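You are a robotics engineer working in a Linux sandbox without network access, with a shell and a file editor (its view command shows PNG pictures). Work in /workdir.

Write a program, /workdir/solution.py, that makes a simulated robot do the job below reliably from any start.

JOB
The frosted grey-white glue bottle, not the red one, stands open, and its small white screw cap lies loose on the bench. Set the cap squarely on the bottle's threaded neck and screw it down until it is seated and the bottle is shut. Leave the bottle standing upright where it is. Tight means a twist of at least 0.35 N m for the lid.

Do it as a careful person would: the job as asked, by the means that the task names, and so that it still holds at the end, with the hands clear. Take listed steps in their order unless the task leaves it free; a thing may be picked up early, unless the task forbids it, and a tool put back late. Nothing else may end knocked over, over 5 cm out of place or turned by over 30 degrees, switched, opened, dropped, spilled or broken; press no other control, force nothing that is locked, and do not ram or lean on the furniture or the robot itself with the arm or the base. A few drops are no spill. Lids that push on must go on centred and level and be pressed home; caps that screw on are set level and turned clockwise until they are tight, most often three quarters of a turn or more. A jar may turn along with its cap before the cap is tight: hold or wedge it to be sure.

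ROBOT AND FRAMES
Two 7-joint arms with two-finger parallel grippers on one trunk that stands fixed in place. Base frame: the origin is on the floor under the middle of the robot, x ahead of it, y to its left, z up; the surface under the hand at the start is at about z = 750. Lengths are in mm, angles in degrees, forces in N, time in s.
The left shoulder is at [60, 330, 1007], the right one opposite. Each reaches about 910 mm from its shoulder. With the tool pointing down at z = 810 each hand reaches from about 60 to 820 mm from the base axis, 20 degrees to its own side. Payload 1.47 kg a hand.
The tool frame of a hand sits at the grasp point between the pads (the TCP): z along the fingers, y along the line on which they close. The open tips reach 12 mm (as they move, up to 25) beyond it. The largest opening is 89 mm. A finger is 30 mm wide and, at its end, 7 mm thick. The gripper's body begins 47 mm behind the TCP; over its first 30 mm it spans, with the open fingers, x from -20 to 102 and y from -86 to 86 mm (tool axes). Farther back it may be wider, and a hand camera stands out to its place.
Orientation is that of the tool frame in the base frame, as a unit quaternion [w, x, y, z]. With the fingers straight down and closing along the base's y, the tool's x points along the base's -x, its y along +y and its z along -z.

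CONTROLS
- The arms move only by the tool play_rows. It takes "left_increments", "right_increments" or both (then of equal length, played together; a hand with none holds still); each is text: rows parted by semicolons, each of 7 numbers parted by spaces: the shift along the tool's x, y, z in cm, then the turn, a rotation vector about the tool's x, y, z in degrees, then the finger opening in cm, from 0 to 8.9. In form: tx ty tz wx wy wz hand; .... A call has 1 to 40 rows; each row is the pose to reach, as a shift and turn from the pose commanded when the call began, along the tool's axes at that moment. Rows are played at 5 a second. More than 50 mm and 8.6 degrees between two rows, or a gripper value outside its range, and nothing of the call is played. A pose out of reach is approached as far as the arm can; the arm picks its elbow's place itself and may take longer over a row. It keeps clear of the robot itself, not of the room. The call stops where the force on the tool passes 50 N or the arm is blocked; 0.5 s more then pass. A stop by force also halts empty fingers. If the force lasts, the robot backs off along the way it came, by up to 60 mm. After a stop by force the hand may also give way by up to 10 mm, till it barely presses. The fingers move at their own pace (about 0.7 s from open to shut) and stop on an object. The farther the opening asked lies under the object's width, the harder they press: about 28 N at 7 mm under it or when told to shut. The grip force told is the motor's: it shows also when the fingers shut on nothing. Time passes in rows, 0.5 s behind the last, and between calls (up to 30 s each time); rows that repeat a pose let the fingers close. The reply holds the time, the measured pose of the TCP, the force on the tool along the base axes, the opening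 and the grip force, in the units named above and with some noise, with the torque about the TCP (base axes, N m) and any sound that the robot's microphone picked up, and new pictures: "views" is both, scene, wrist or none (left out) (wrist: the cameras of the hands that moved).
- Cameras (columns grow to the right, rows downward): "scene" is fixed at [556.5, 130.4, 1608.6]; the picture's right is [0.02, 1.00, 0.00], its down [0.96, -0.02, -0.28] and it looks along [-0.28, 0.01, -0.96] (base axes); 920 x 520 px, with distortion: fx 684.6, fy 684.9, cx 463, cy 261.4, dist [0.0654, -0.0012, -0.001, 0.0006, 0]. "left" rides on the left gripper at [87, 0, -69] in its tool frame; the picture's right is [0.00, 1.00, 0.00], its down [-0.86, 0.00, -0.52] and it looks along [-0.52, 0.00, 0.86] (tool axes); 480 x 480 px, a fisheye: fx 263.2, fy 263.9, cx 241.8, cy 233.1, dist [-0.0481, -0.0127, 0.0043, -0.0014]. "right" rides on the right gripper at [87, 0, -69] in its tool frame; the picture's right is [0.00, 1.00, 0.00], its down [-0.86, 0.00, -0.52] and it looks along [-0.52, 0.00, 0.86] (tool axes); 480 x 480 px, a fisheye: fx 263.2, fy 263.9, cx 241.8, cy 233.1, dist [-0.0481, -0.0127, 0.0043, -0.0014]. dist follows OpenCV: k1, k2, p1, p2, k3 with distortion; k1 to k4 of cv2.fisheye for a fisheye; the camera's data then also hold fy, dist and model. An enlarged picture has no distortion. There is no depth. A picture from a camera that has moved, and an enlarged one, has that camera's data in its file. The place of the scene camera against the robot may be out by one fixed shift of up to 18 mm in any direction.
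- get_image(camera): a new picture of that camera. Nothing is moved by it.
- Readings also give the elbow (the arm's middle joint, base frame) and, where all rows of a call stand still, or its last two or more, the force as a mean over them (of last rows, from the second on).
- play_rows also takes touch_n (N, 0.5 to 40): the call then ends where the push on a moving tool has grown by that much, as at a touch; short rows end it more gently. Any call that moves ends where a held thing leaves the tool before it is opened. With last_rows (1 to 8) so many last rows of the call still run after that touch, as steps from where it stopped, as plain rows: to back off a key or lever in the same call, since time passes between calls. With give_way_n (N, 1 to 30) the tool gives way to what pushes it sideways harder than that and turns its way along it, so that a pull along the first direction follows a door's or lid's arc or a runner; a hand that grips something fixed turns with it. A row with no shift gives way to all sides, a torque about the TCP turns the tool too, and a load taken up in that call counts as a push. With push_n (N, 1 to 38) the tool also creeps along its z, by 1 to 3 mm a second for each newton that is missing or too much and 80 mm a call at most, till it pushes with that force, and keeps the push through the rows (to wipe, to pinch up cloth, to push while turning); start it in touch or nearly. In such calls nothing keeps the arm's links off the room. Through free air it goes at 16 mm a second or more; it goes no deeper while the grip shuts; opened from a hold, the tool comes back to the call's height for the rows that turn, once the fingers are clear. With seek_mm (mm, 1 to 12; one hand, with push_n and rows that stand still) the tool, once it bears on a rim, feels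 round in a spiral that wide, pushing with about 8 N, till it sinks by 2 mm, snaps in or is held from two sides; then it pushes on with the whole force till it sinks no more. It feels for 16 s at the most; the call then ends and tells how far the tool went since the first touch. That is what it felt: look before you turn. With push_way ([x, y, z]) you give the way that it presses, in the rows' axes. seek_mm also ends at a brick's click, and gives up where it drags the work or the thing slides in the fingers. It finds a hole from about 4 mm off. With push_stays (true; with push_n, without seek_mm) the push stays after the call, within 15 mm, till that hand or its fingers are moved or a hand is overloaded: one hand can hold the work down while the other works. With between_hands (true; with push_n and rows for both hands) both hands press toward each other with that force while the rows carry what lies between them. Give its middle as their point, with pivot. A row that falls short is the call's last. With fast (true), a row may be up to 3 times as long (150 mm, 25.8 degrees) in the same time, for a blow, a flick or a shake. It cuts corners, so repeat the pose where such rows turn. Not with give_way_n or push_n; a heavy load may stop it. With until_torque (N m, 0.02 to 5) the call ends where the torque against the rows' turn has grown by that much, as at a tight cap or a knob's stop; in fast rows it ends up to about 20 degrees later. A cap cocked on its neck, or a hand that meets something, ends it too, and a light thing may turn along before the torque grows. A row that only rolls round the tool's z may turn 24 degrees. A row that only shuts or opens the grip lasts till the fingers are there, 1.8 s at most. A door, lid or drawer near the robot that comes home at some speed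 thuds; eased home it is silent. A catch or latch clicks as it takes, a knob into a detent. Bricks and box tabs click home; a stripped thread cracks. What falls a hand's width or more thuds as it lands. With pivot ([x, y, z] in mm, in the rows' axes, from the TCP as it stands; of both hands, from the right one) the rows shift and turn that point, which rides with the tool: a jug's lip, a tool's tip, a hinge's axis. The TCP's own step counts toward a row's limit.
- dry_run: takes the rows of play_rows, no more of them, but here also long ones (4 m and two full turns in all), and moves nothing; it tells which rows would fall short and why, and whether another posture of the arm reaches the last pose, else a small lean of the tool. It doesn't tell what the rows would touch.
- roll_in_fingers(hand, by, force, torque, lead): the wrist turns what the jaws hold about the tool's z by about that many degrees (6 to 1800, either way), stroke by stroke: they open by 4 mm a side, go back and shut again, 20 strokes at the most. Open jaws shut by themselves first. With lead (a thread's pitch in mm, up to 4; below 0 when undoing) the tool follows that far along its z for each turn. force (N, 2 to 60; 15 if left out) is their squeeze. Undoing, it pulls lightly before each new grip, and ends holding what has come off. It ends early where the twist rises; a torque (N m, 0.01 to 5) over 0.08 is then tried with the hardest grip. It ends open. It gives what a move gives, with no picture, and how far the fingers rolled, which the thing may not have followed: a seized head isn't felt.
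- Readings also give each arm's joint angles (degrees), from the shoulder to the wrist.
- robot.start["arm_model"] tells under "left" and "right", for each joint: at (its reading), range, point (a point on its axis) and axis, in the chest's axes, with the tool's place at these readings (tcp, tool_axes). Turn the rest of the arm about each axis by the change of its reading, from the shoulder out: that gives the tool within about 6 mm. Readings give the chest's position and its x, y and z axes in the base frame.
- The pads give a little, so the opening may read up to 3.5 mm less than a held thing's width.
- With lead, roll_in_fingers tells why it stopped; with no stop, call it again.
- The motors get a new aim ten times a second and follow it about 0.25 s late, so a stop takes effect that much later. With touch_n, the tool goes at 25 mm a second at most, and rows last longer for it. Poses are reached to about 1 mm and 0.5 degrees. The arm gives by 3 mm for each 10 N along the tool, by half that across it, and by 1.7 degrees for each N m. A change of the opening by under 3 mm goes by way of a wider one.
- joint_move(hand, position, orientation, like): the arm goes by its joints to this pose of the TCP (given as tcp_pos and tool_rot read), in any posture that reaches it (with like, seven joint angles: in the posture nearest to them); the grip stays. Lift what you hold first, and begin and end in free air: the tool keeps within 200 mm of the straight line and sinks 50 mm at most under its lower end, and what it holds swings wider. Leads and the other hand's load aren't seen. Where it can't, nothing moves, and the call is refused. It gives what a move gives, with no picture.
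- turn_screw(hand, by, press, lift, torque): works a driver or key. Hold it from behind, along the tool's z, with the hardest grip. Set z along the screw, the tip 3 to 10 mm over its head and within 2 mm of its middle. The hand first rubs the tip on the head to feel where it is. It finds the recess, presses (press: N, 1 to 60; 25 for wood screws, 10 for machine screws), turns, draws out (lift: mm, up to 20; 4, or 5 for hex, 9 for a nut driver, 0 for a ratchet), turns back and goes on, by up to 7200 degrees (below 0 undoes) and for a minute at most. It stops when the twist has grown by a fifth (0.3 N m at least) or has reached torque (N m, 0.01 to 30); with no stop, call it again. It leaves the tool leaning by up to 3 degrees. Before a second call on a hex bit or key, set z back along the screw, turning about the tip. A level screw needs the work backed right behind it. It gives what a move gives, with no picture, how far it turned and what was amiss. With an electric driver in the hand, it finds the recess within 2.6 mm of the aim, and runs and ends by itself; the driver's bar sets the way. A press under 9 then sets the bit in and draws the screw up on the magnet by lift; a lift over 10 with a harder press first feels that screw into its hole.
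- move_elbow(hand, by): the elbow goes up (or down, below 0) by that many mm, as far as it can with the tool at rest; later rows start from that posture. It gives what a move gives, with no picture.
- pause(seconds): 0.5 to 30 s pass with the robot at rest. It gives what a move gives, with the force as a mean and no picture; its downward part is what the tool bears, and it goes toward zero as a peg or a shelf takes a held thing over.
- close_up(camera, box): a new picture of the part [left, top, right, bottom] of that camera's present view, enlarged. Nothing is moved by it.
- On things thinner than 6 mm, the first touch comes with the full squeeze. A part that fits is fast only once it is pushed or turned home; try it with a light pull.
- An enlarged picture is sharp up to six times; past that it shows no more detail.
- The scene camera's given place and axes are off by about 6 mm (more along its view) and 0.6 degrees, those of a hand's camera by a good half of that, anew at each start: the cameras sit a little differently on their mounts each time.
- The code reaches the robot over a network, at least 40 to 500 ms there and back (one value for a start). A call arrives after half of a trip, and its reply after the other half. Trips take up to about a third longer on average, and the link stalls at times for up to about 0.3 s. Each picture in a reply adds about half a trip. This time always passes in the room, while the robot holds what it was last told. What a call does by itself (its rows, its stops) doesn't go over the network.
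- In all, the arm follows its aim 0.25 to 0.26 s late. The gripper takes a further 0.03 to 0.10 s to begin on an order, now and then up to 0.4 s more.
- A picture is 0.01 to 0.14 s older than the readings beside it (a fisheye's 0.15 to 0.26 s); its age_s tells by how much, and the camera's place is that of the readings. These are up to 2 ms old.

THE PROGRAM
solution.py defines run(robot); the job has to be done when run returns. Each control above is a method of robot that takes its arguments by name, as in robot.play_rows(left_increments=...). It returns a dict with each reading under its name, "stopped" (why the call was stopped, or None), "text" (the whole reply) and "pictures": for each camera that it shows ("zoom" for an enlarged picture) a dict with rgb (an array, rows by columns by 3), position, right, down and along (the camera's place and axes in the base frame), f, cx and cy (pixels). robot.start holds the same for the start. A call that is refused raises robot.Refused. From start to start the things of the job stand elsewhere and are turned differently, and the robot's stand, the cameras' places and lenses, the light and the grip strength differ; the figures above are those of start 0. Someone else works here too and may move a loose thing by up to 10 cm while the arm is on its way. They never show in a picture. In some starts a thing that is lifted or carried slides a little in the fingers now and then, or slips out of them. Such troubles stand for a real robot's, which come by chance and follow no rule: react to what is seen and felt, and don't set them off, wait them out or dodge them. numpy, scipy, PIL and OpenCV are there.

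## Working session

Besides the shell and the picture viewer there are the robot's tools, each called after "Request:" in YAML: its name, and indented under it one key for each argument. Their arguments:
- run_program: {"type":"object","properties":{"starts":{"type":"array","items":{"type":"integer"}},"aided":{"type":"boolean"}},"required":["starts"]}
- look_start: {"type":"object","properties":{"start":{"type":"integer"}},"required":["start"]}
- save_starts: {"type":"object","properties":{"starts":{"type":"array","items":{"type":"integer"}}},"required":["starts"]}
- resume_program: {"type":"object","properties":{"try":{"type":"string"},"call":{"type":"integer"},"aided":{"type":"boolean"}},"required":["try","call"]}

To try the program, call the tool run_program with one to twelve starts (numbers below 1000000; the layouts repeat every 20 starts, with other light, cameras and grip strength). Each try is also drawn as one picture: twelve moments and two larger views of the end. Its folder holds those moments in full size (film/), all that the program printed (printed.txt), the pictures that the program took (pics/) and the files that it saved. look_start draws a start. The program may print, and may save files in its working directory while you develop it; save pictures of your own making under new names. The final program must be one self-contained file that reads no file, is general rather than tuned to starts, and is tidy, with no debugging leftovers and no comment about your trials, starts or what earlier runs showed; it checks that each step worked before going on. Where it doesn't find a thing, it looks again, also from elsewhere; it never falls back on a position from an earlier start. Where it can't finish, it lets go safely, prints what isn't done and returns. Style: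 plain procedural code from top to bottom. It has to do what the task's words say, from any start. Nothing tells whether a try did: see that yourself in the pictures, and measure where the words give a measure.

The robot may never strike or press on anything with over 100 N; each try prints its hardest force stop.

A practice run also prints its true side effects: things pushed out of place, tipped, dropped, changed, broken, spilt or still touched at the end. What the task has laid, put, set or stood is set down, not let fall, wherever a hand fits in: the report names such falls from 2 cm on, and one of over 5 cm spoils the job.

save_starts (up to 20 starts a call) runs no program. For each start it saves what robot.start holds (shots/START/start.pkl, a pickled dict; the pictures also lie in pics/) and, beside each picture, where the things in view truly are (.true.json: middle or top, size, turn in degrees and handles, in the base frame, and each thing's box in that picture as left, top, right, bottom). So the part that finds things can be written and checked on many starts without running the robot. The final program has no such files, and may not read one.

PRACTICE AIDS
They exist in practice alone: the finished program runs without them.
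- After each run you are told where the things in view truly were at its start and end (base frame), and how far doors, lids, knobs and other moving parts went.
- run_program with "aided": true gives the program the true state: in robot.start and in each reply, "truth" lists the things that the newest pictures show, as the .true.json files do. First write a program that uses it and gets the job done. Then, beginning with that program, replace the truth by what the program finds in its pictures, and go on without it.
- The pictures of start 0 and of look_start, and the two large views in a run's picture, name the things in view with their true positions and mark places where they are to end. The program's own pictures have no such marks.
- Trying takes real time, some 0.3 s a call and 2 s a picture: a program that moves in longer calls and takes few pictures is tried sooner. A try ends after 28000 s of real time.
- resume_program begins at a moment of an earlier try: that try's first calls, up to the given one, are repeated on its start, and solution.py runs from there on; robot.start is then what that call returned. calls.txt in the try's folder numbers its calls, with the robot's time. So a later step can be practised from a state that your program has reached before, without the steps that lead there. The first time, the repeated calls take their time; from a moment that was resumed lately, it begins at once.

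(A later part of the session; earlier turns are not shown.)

View /workdir/pics/scenes0.png

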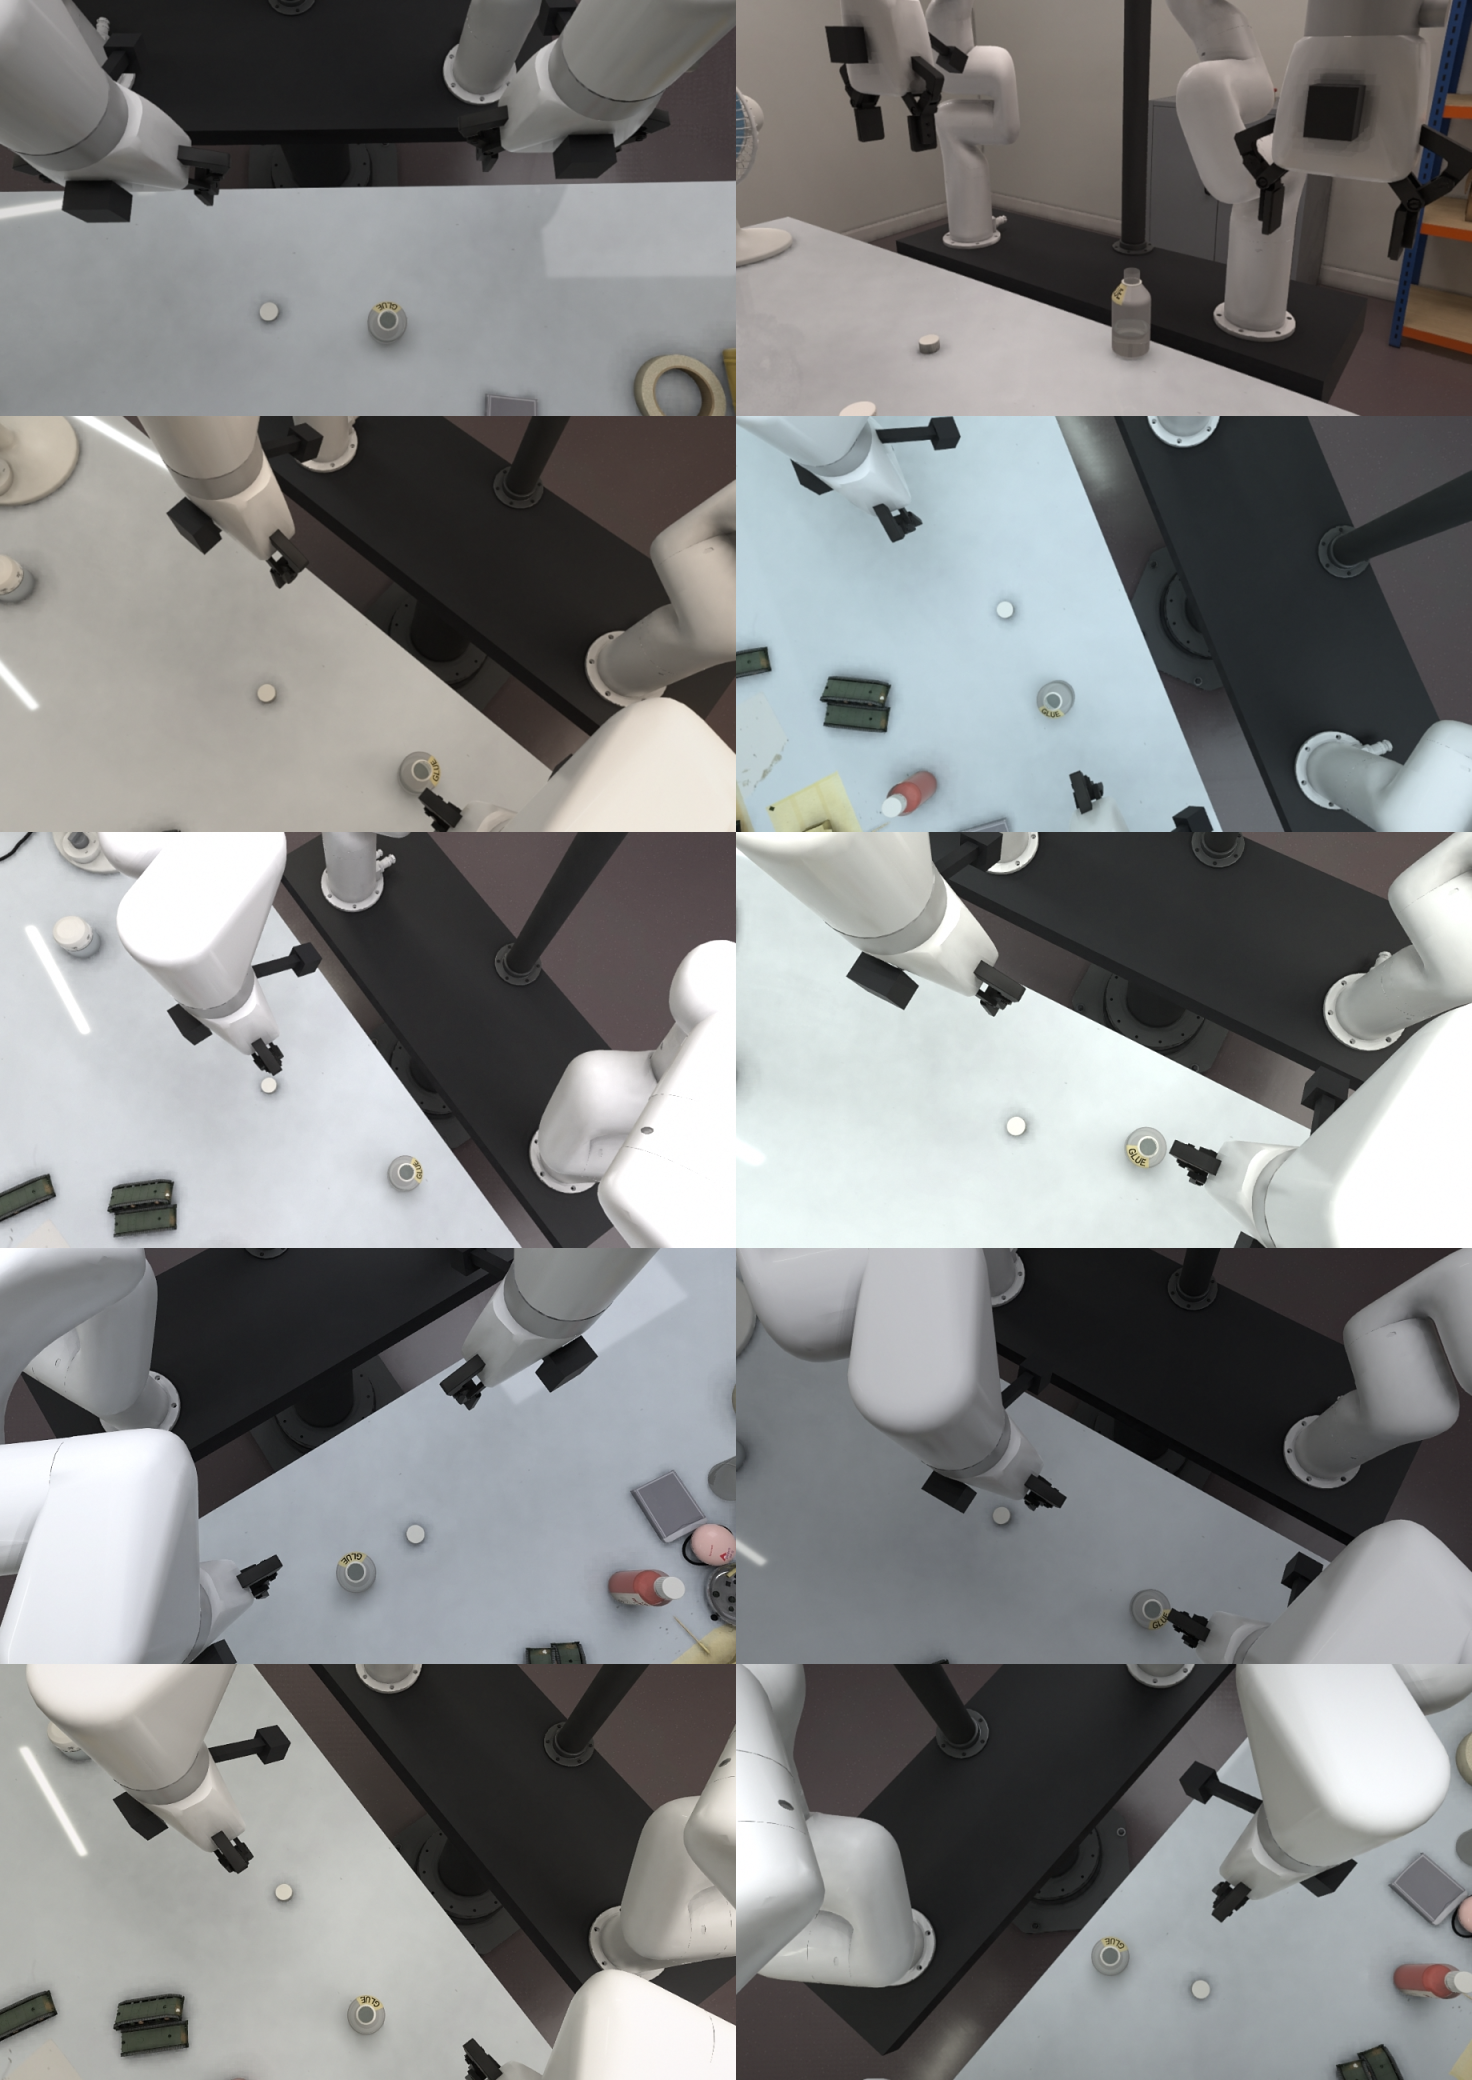

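View /workdir/pics/scenes1.png

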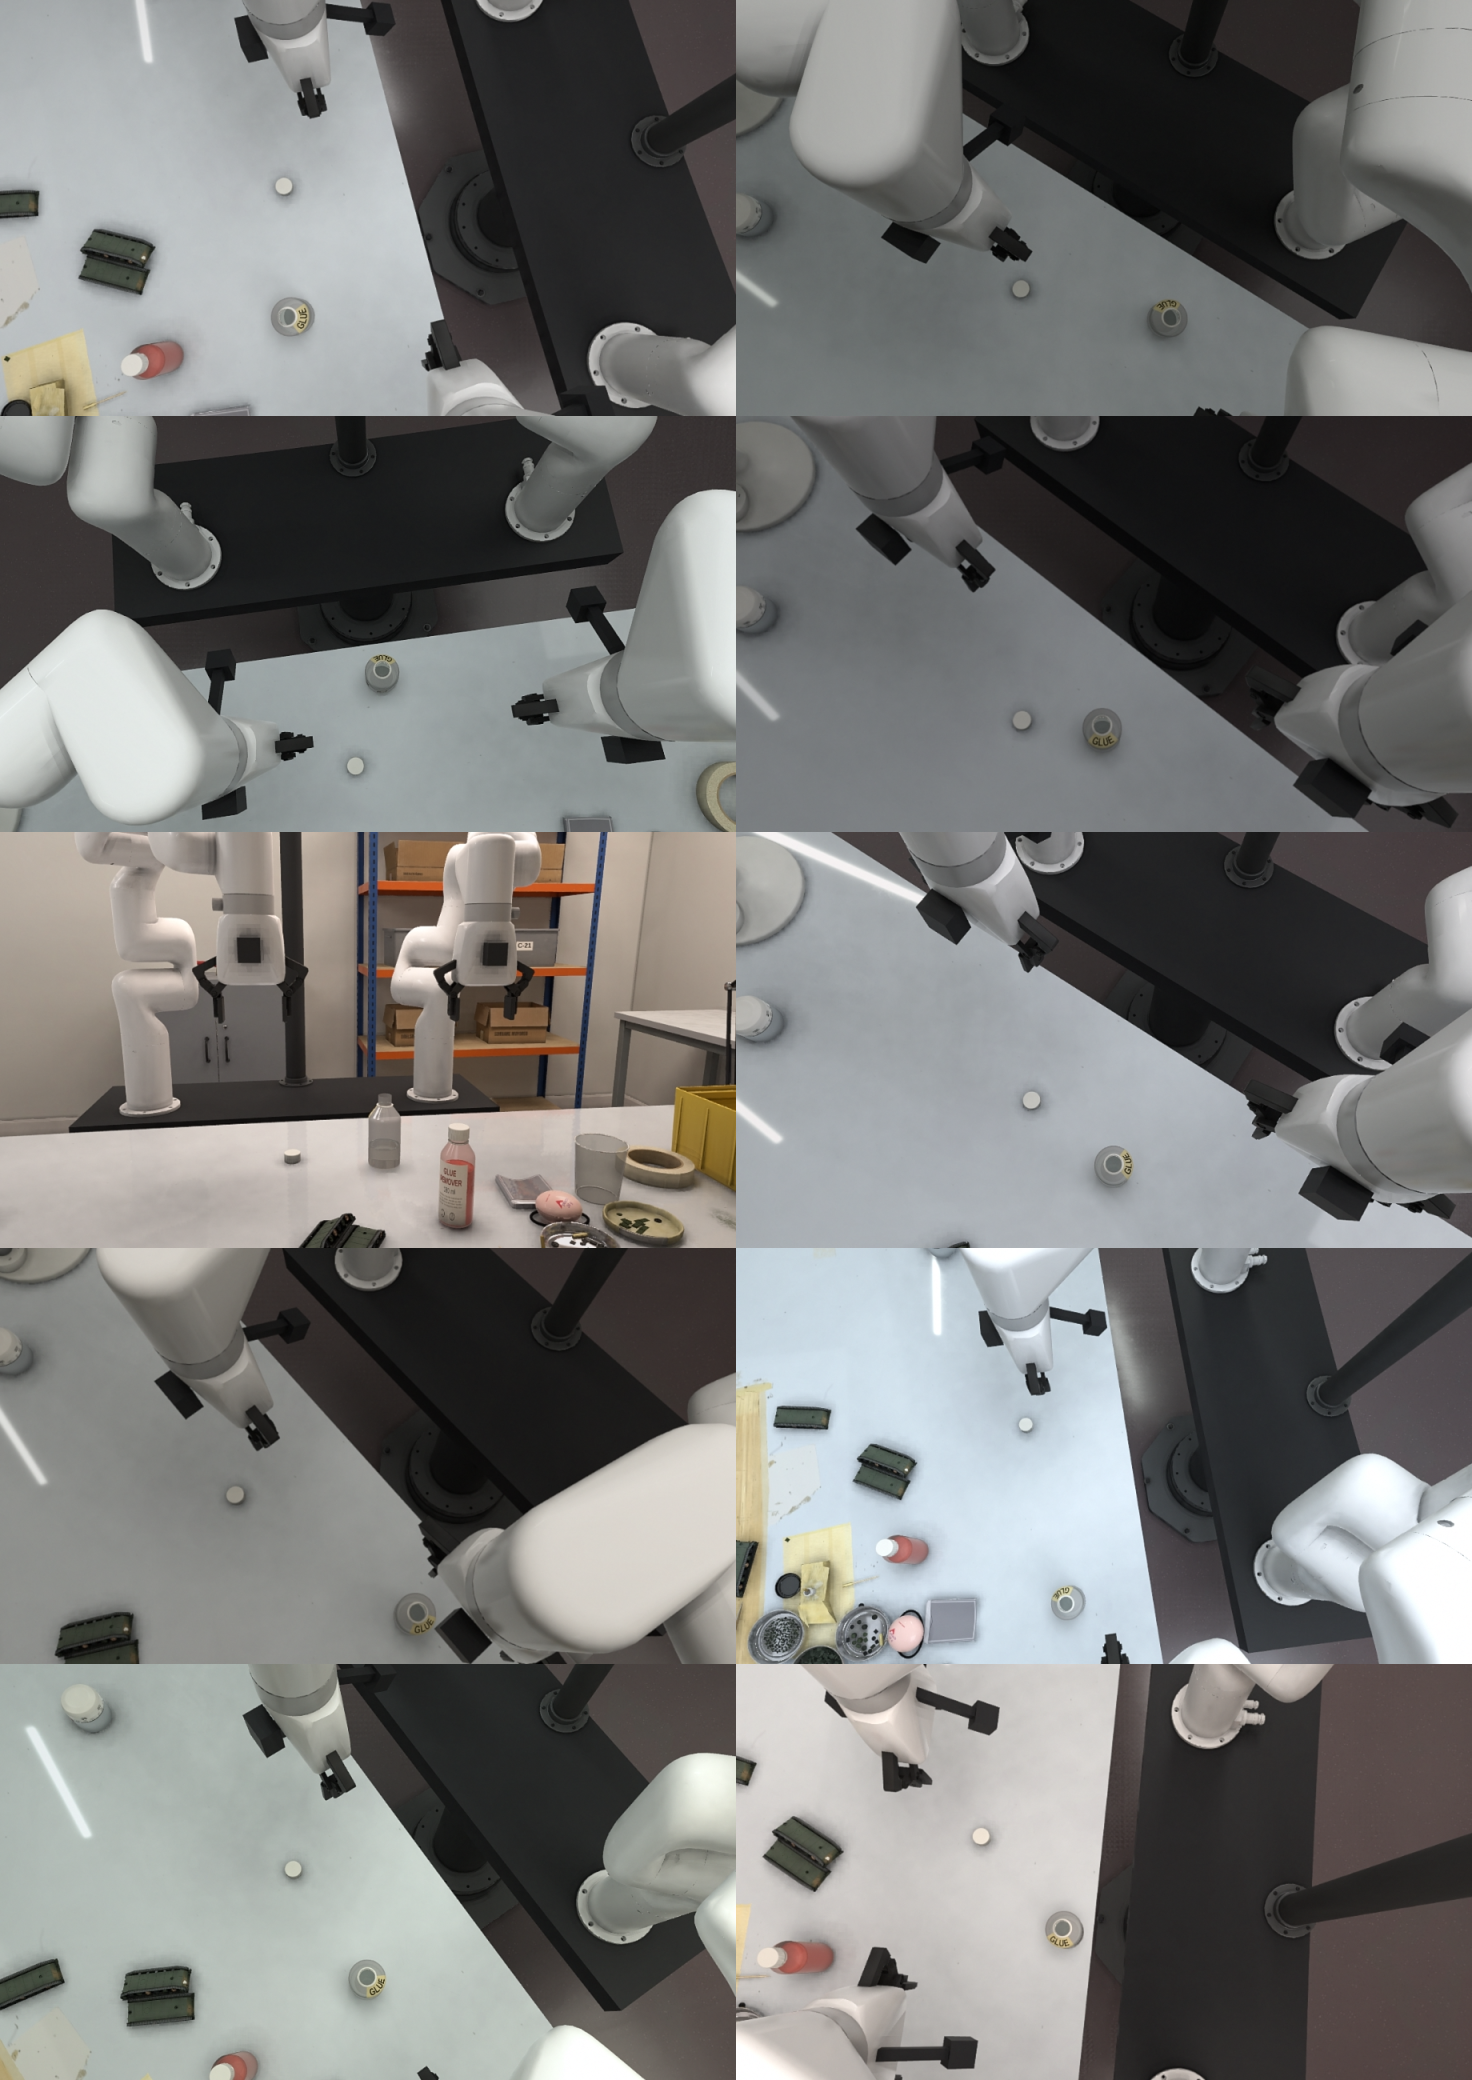

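```bash
cd /workdir; cat > t2.py <<'E'
import pickle,json,numpy as np,cv2
ims=[pickle.load(open(f'shots/{s}/start.pkl','rb'))['pictures'] for s in range(20)]
a=cv2.resize(ims[14]['scene']['rgb'][0:520,200:720],None,fx=1.6,fy=1.6,interpolation=cv2.INTER_CUBIC)
b=cv2.resize(ims[1]['scene']['rgb'][0:520,400:920],None,fx=1.6,fy=1.6,interpolation=cv2.INTER_CUBIC)
cv2.imwrite('pics/a.png',np.hstack([a,b])[:,:,::-1])
rows=[np.hstack([ims[s][c]['rgb'] for s in r for c in ('left','right')]) for r in [(1,5),(6,13),(17,19)]]
cv2.imwrite('pics/b.png',np.vstack(rows)[:,:,::-1])
E
python3 t2.py
```

```text
(no output)
```

View /workdir/pics/a.png

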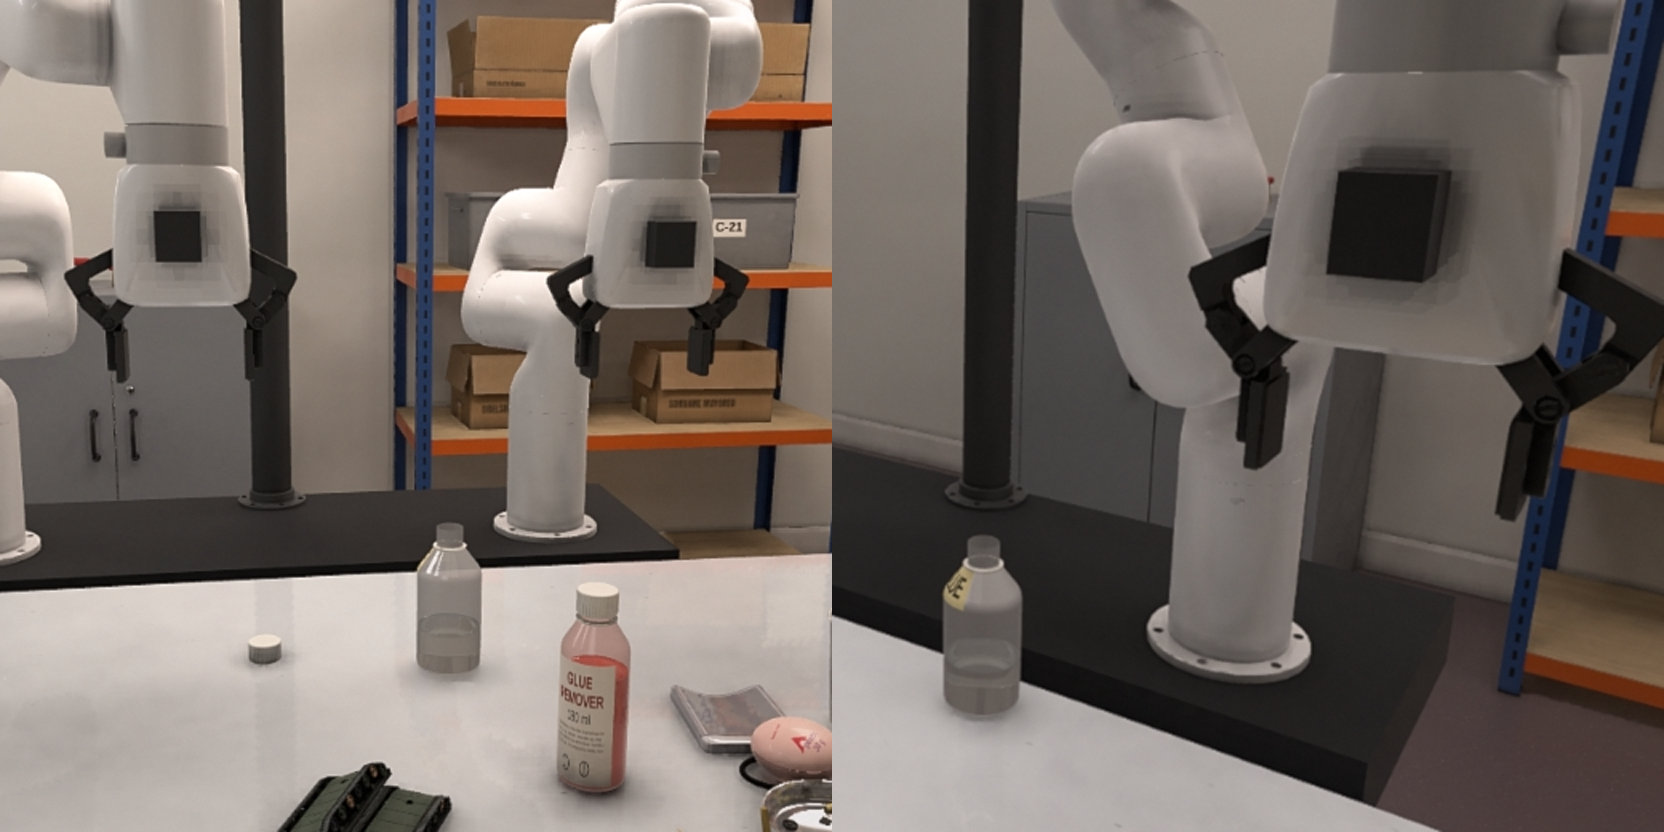

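View /workdir/pics/b.png

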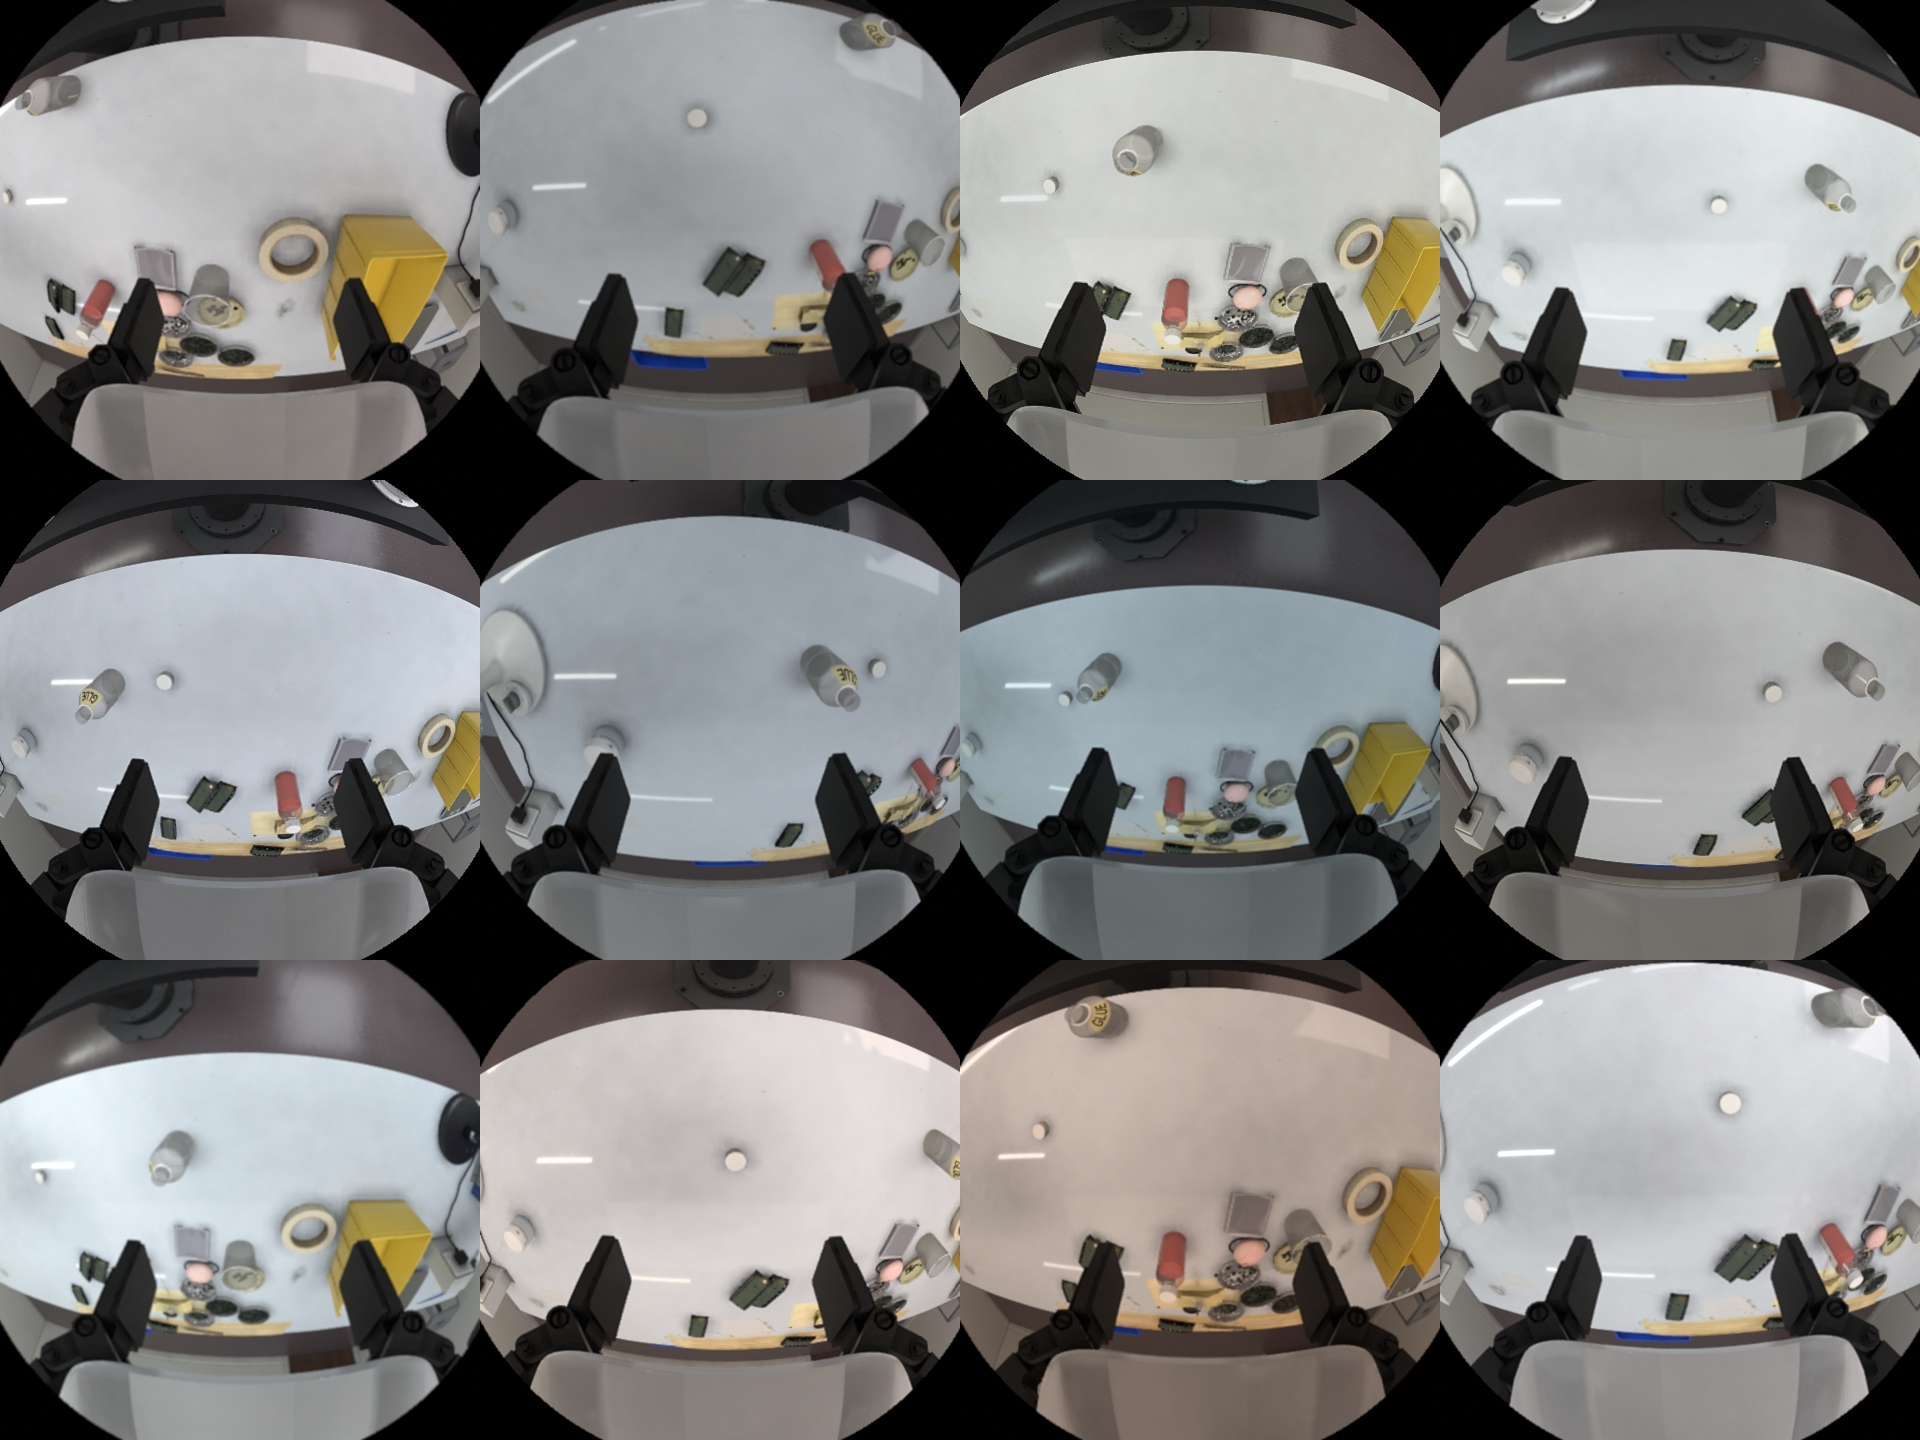

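```bash
cd /workdir; mkdir -p dev; cat > dev/lib.py <<'E'
import numpy as np, cv2, pickle
from scipy.spatial.transform import Rotation as Rot
def pose(r,h):
    w,x,y,z=r[h+'_tool_rot']
    return np.array(r[h+'_tcp_pos'],float),Rot.from_quat([x,y,z,w]).as_matrix()
def quat(R):
    x,y,z,w=Rot.from_matrix(R).as_quat(); return [float(w),float(x),float(y),float(z)]
def down(yaw):
    return Rot.from_euler('z',yaw,degrees=True).as_matrix()@np.diag([-1.,1,-1])
def side(head,tilt):
    a,t=np.radians(head),np.radians(tilt)
    z=np.array([np.cos(a)*np.cos(t),np.sin(a)*np.cos(t),-np.sin(t)])
    x=np.array([np.cos(a)*np.sin(t),np.sin(a)*np.sin(t),np.cos(t)])
    return np.column_stack([x,np.cross(z,x),z])
def rows_to(p0,R0,p,R,gap,step=35,turn=7.5,n=None,hold=1):
    d=R0.T@(np.array(p,float)-p0); w=Rot.from_matrix(R0.T@R).as_rotvec(degrees=True)
    if n is None: n=int(max(1,np.ceil(np.linalg.norm(d)/step),np.ceil(np.linalg.norm(w)/turn)))
    return '; '.join(' '.join('%.3f'%v for v in [*(d*min(k,n)/n/10),*(w*min(k,n)/n),gap/10]) for k in range(1,n+1+hold))
class S: pass
def go(robot,r,h,p,R,gap,step=35,turn=7.5,hold=1,**kw):
    p0,R0=pose(r,h)
    r=robot.play_rows(**{h+'_increments':rows_to(p0,R0,p,R,gap,step,turn,hold=hold)},**kw)
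    p1,R1=pose(r,h)
    print(h,'go',np.round(p,1),'err',np.round(p1-p,1),np.round(np.degrees(Rot.from_matrix(R.T@R1).magnitude()),2),'F',r[h+'_ft_force'],'T',r[h+'_wrist_torque'],'gap',r[h+'_finger_gap'],r[h+'_finger_force'],'q',r[h+'_joint angles'],r['stopped'])
    return r
def truth(r,name,near=None):
    ts=r['truth']
    if isinstance(ts,dict): ts=ts.get('things',ts)
    c=[t for t in ts if t['name']==name]
    if name=='lid': c=sorted(c,key=lambda t:t['centre'][0])
    return c[0] if c else None
E
cat > dev/e1.py <<'E'
def run(robot):
    r=robot.start
    print(r['truth'])
    z=robot.close_up(camera='scene',box=[430,315,540,425]); print(z['text'],{k:v for k,v in z['pictures']['zoom'].items() if k!='rgb'})
    robot.close_up(camera='scene',box=[330,370,400,440])
    r=go(robot,r,'right',[520,-80,950],down(-90),28)
    r=go(robot,r,'left',[520,330,950],down(0),28)
    pickle.dump(r,open('r1.pkl','wb'))
    z=robot.close_up(camera='scene',box=[200,60,460,320]); pickle.dump(z,open('z1.pkl','wb'))
    z=robot.close_up(camera='scene',box=[520,60,780,320]); pickle.dump(z,open('z2.pkl','wb'))
    r=go(robot,r,'right',[420,-20,830],down(0),60,views='wrist')
    print(r['text'])
    z=robot.close_up(camera='right',box=[160,160,320,320]); print(z['text'],{k:v for k,v in z['pictures']['zoom'].items() if k!='rgb'})
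    r=go(robot,r,'right',[420,-120,1000],down(0),60)
    r=go(robot,r,'left',[456,135,930],down(0),89,views='wrist')
    z=robot.close_up(camera='left',box=[140,140,340,340])
E
cat dev/lib.py dev/e1.py > solution.py
```

```text
(no output)
```

Request:
run_program:
  starts: [14]
  aided: true

```text
start 14: the program ran to its end; ended at 13 s after 11 calls; force stops 0; side effects: none; picture: runs/002_start14/film.png
truly, at the start (base frame, mm): glue bottle middle [456.0, 135.0, 811.0], turned -49.0 degrees; lid middle [420.0, -20.0, 758.0], turned 90.0 degrees; lid middle [650.0, 200.0, 878.0], turned 46.0 degrees; bag of spare wheels middle [592.0, 332.0, 754.0]; frosted plastic cup middle [609.0, 433.0, 793.0], turned 90.0 degrees; glue remover bottle middle [650.0, 200.0, 816.0], turned 46.0 degrees; domed cream lid middle [666.0, 341.0, 779.0], turned 90.0 degrees; hand cream pot middle [666.0, 341.0, 759.0], turned 90.0 degrees; hair tie middle [667.0, 344.0, 752.0]; glue-stained reject hull middle [693.0, 16.0, 767.0], turned 152.0 degrees; hatch cover middle [667.0, 432.0, 752.0], turned 90.0 degrees; mud flap middle [688.0, 429.0, 754.0], turned -171.0 degrees; masking tape middle [545.0, 570.0, 762.0], turned 90.0 degrees; rolled tape stub middle [715.0, 346.0, 754.0], turned 93.0 degrees; mud flap middle [697.0, 422.0, 754.0], turned 10.0 degrees; tank hull middle [710.0, 55.0, 759.0], turned 151.0 degrees
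truly, at the end (base frame, mm): glue bottle middle [456.0, 135.0, 811.0], turned -49.0 degrees; lid middle [650.0, 200.0, 878.0], turned 46.0 degrees; lid middle [420.0, -20.0, 758.0], turned 90.0 degrees; glue remover bottle middle [650.0, 200.0, 816.0], turned 46.0 degrees; bag of spare wheels middle [592.0, 332.0, 754.0]; glue-stained reject hull middle [693.0, 16.0, 767.0], turned 152.0 degrees; tank hull middle [710.0, 55.0, 759.0], turned 151.0 degrees; domed cream lid middle [666.0, 341.0, 779.0], turned 90.0 degrees; hand cream pot middle [666.0, 341.0, 759.0], turned 90.0 degrees; hair tie middle [667.0, 344.0, 752.0]; frosted plastic cup middle [609.0, 433.0, 793.0], turned 90.0 degrees; spare wheel middle [727.0, 306.0, 753.0], turned 90.0 degrees; rolled tape stub middle [715.0, 346.0, 754.0], turned 93.0 degrees; armour plate middle [725.0, 331.0, 752.0], turned 130.0 degrees; hatch cover middle [746.0, 319.0, 755.0], turned 160.0 degrees; armour plate middle [724.0, 348.0, 752.0], turned 110.0 degrees
stub', 'centre': [715.0, 346.0, 754.0], 'size': [20.0, 6.0, 6.0], 'yaw': 93.0, 'tilt': 24, 'foot_top_z': [750.0, 759.0]}, {'name': 'mud flap', 'centre': [697.0, 422.0, 754.0], 'size': [13.0, 8.0, 1.0], 'yaw': 10.0, 'tilt': 0, 'foot_top_z': [753.0, 754.0]}, {'name': 'tank hull', 'centre': [710.0, 55.0, 759.0], 'size': [100.0, 41.0, 18.0], 'yaw': 151.0, 'tilt': 0, 'foot_top_z': [750.0, 768.0]}]
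4.73 times; it has an f, cx and cy of its own {'position': array([1333. ,  -29. , 1156.9]), 'right': array([0.1515, 0.9885, 0.    ]), 'down': array([ 0.1999, -0.0306, -0.9793]), 'along': array([-0.968 ,  0.1484, -0.2022]), 'f': 3235.6, 'cx': 356.2, 'cy': -253.0, 'age_s': 0.053}
right go [520 -80 950] err [-0.6 -0.6  0. ] 0.38 F [0.9, -1.2, 0.2] T [-0.02, 0.01, -0.01] gap 27.6 0.0 q [28.4, 10.8, 0.3, 106.5, -0.4, 62.6, -61.3] None
left go [520 330 950] err [0.7 0.1 0.2] 0.16 F [0.5, -0.4, 1.1] T [0.04, 0.03, 0.0] gap 27.5 0.2 q [84.2, -5.2, -82.6, 120.4, -6.0, 60.5, -175.4] None
right go [420 -20 830] err [ 1.3  1.7 -0.3] 0.56 F [0.2, -0.4, 0.0] T [0.01, 0.02, 0.0] gap 59.8 0.0 q [27.0, 13.2, 13.9, 125.5, -4.0, 41.9, -136.3] None
t: 8.7
left_tcp_pos: [520.8, 330.2, 950.1]
left_tool_rot: [-0.001, 0.0, 1.0, 0.001]
left_ft_force: [-0.2, -0.7, -0.1]
left_wrist_torque: [0.02, 0.04, 0.02]
left_finger_gap: 27.5
left_finger_force: 0.1
left_joint angles: [84.2, -5.1, -82.6, 120.4, -5.9, 60.5, -175.4]
left_elbow: [109.9, 354.5, 1299.0]
right_tcp_pos: [421.3, -18.3, 829.7]
right_tool_rot: [-0.004, 0.002, 1.0, 0.002]
right_ft_force: [0.2, -0.4, 0.0]
right_wrist_torque: [0.01, 0.02, 0.0]
right_finger_gap: 59.8
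right_finger_force: 0.0
right_joint angles: [27.0, 13.2, 13.9, 125.5, -4.0, 41.9, -136.3]
right_elbow: [156.6, -265.0, 1279.9]
right joints allow a turn about the tool's z of: [320.0, -40.0]
chest position: [-0.0, -0.0, 1007.2]
chest axes: [[1.0, 0.0, 0.0], [0.0, 1.0, 0.0], [0.0, 0.0, 1.0]]
2.76 times; it has an f, cx and cy of its own {'position': array([334.5, -18. , 899.2]), 'right': array([0.0039, 1.    , 0.0033]), 'down': array([ 0.8596, -0.005 ,  0.5109]), 'along': array([ 5.109e-01,  8.000e-04, -8.596e-01]), 'f': 727.3, 'cx': 245.4, 'cy': 217.7, 'age_s': 0.16}
right go [ 420 -120 1000] err [-2.3 -0.3  1.4] 0.34 F [0.6, 0.0, -0.1] T [-0.01, 0.01, 0.03] gap 59.8 0.0 q [20.4, -12.1, 9.1, 123.9, 2.2, 67.7, -151.3] None
left go [456 135 930] err [-2.2 -0.5  0. ] 0.16 F [0.5, -0.3, 0.4] T [-0.01, 0.0, -0.01] gap 88.4 0.1 q [85.3, -6.0, -57.6, 126.8, -6.0, 56.7, -148.9] None
```

```bash
cd /workdir; ls runs/002_start14 runs/002_start14/pics; cat runs/002_start14/calls.txt | cut -c1-200; cat > dev/mont.py <<'E'
import sys,cv2,numpy as np
def mont(ims,cols,size=None):
    if size: ims=[cv2.resize(i,None,fx=size/max(i.shape[:2]),fy=size/max(i.shape[:2]),interpolation=cv2.INTER_AREA if size<max(i.shape[:2]) else cv2.INTER_CUBIC) for i in ims]
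    H=max(i.shape[0] for i in ims);W=max(i.shape[1] for i in ims)
    n=-(-len(ims)//cols); o=np.zeros((n*H,cols*W,3),np.uint8)
    for k,i in enumerate(ims):
        if i.ndim==2:i=np.dstack([i]*3)
        o[k//cols*H:k//cols*H+i.shape[0],k%cols*W:k%cols*W+i.shape[1]]=i
    return o
if __name__=='__main__':
    cv2.imwrite(sys.argv[1],mont([cv2.imread(f) for f in sys.argv[4:]],int(sys.argv[2]),int(sys.argv[3]) or None))
E
python3 dev/mont.py pics/a.png 3 0 runs/002_start14/pics/*zoom*.png
```

```text
runs/002_start14:
calls.txt
film
film.png
pics
printed.txt
r1.pkl
solution.py
z1.pkl
z2.pkl

runs/002_start14/pics:
000_left.json
000_left.png
000_right.json
000_right.png
000_scene.json
000_scene.png
001_zoom.json
001_zoom.png
002_zoom.json
002_zoom.png
006_zoom.json
006_zoom.png
007_zoom.json
007_zoom.png
008_right.json
008_right.png
009_zoom.json
009_zoom.png
012_left.json
012_left.png
013_zoom.json
013_zoom.png
1 0.1 s close_up
2 0.2 s close_up
3 3.6 s play_rows
4 5.3 s play_rows
5 5.3 s close_up
6 5.5 s close_up
7 8.7 s play_rows
8 8.8 s close_up
9 10.8 s play_rows
10 12.8 s play_rows
11 12.9 s close_up
```

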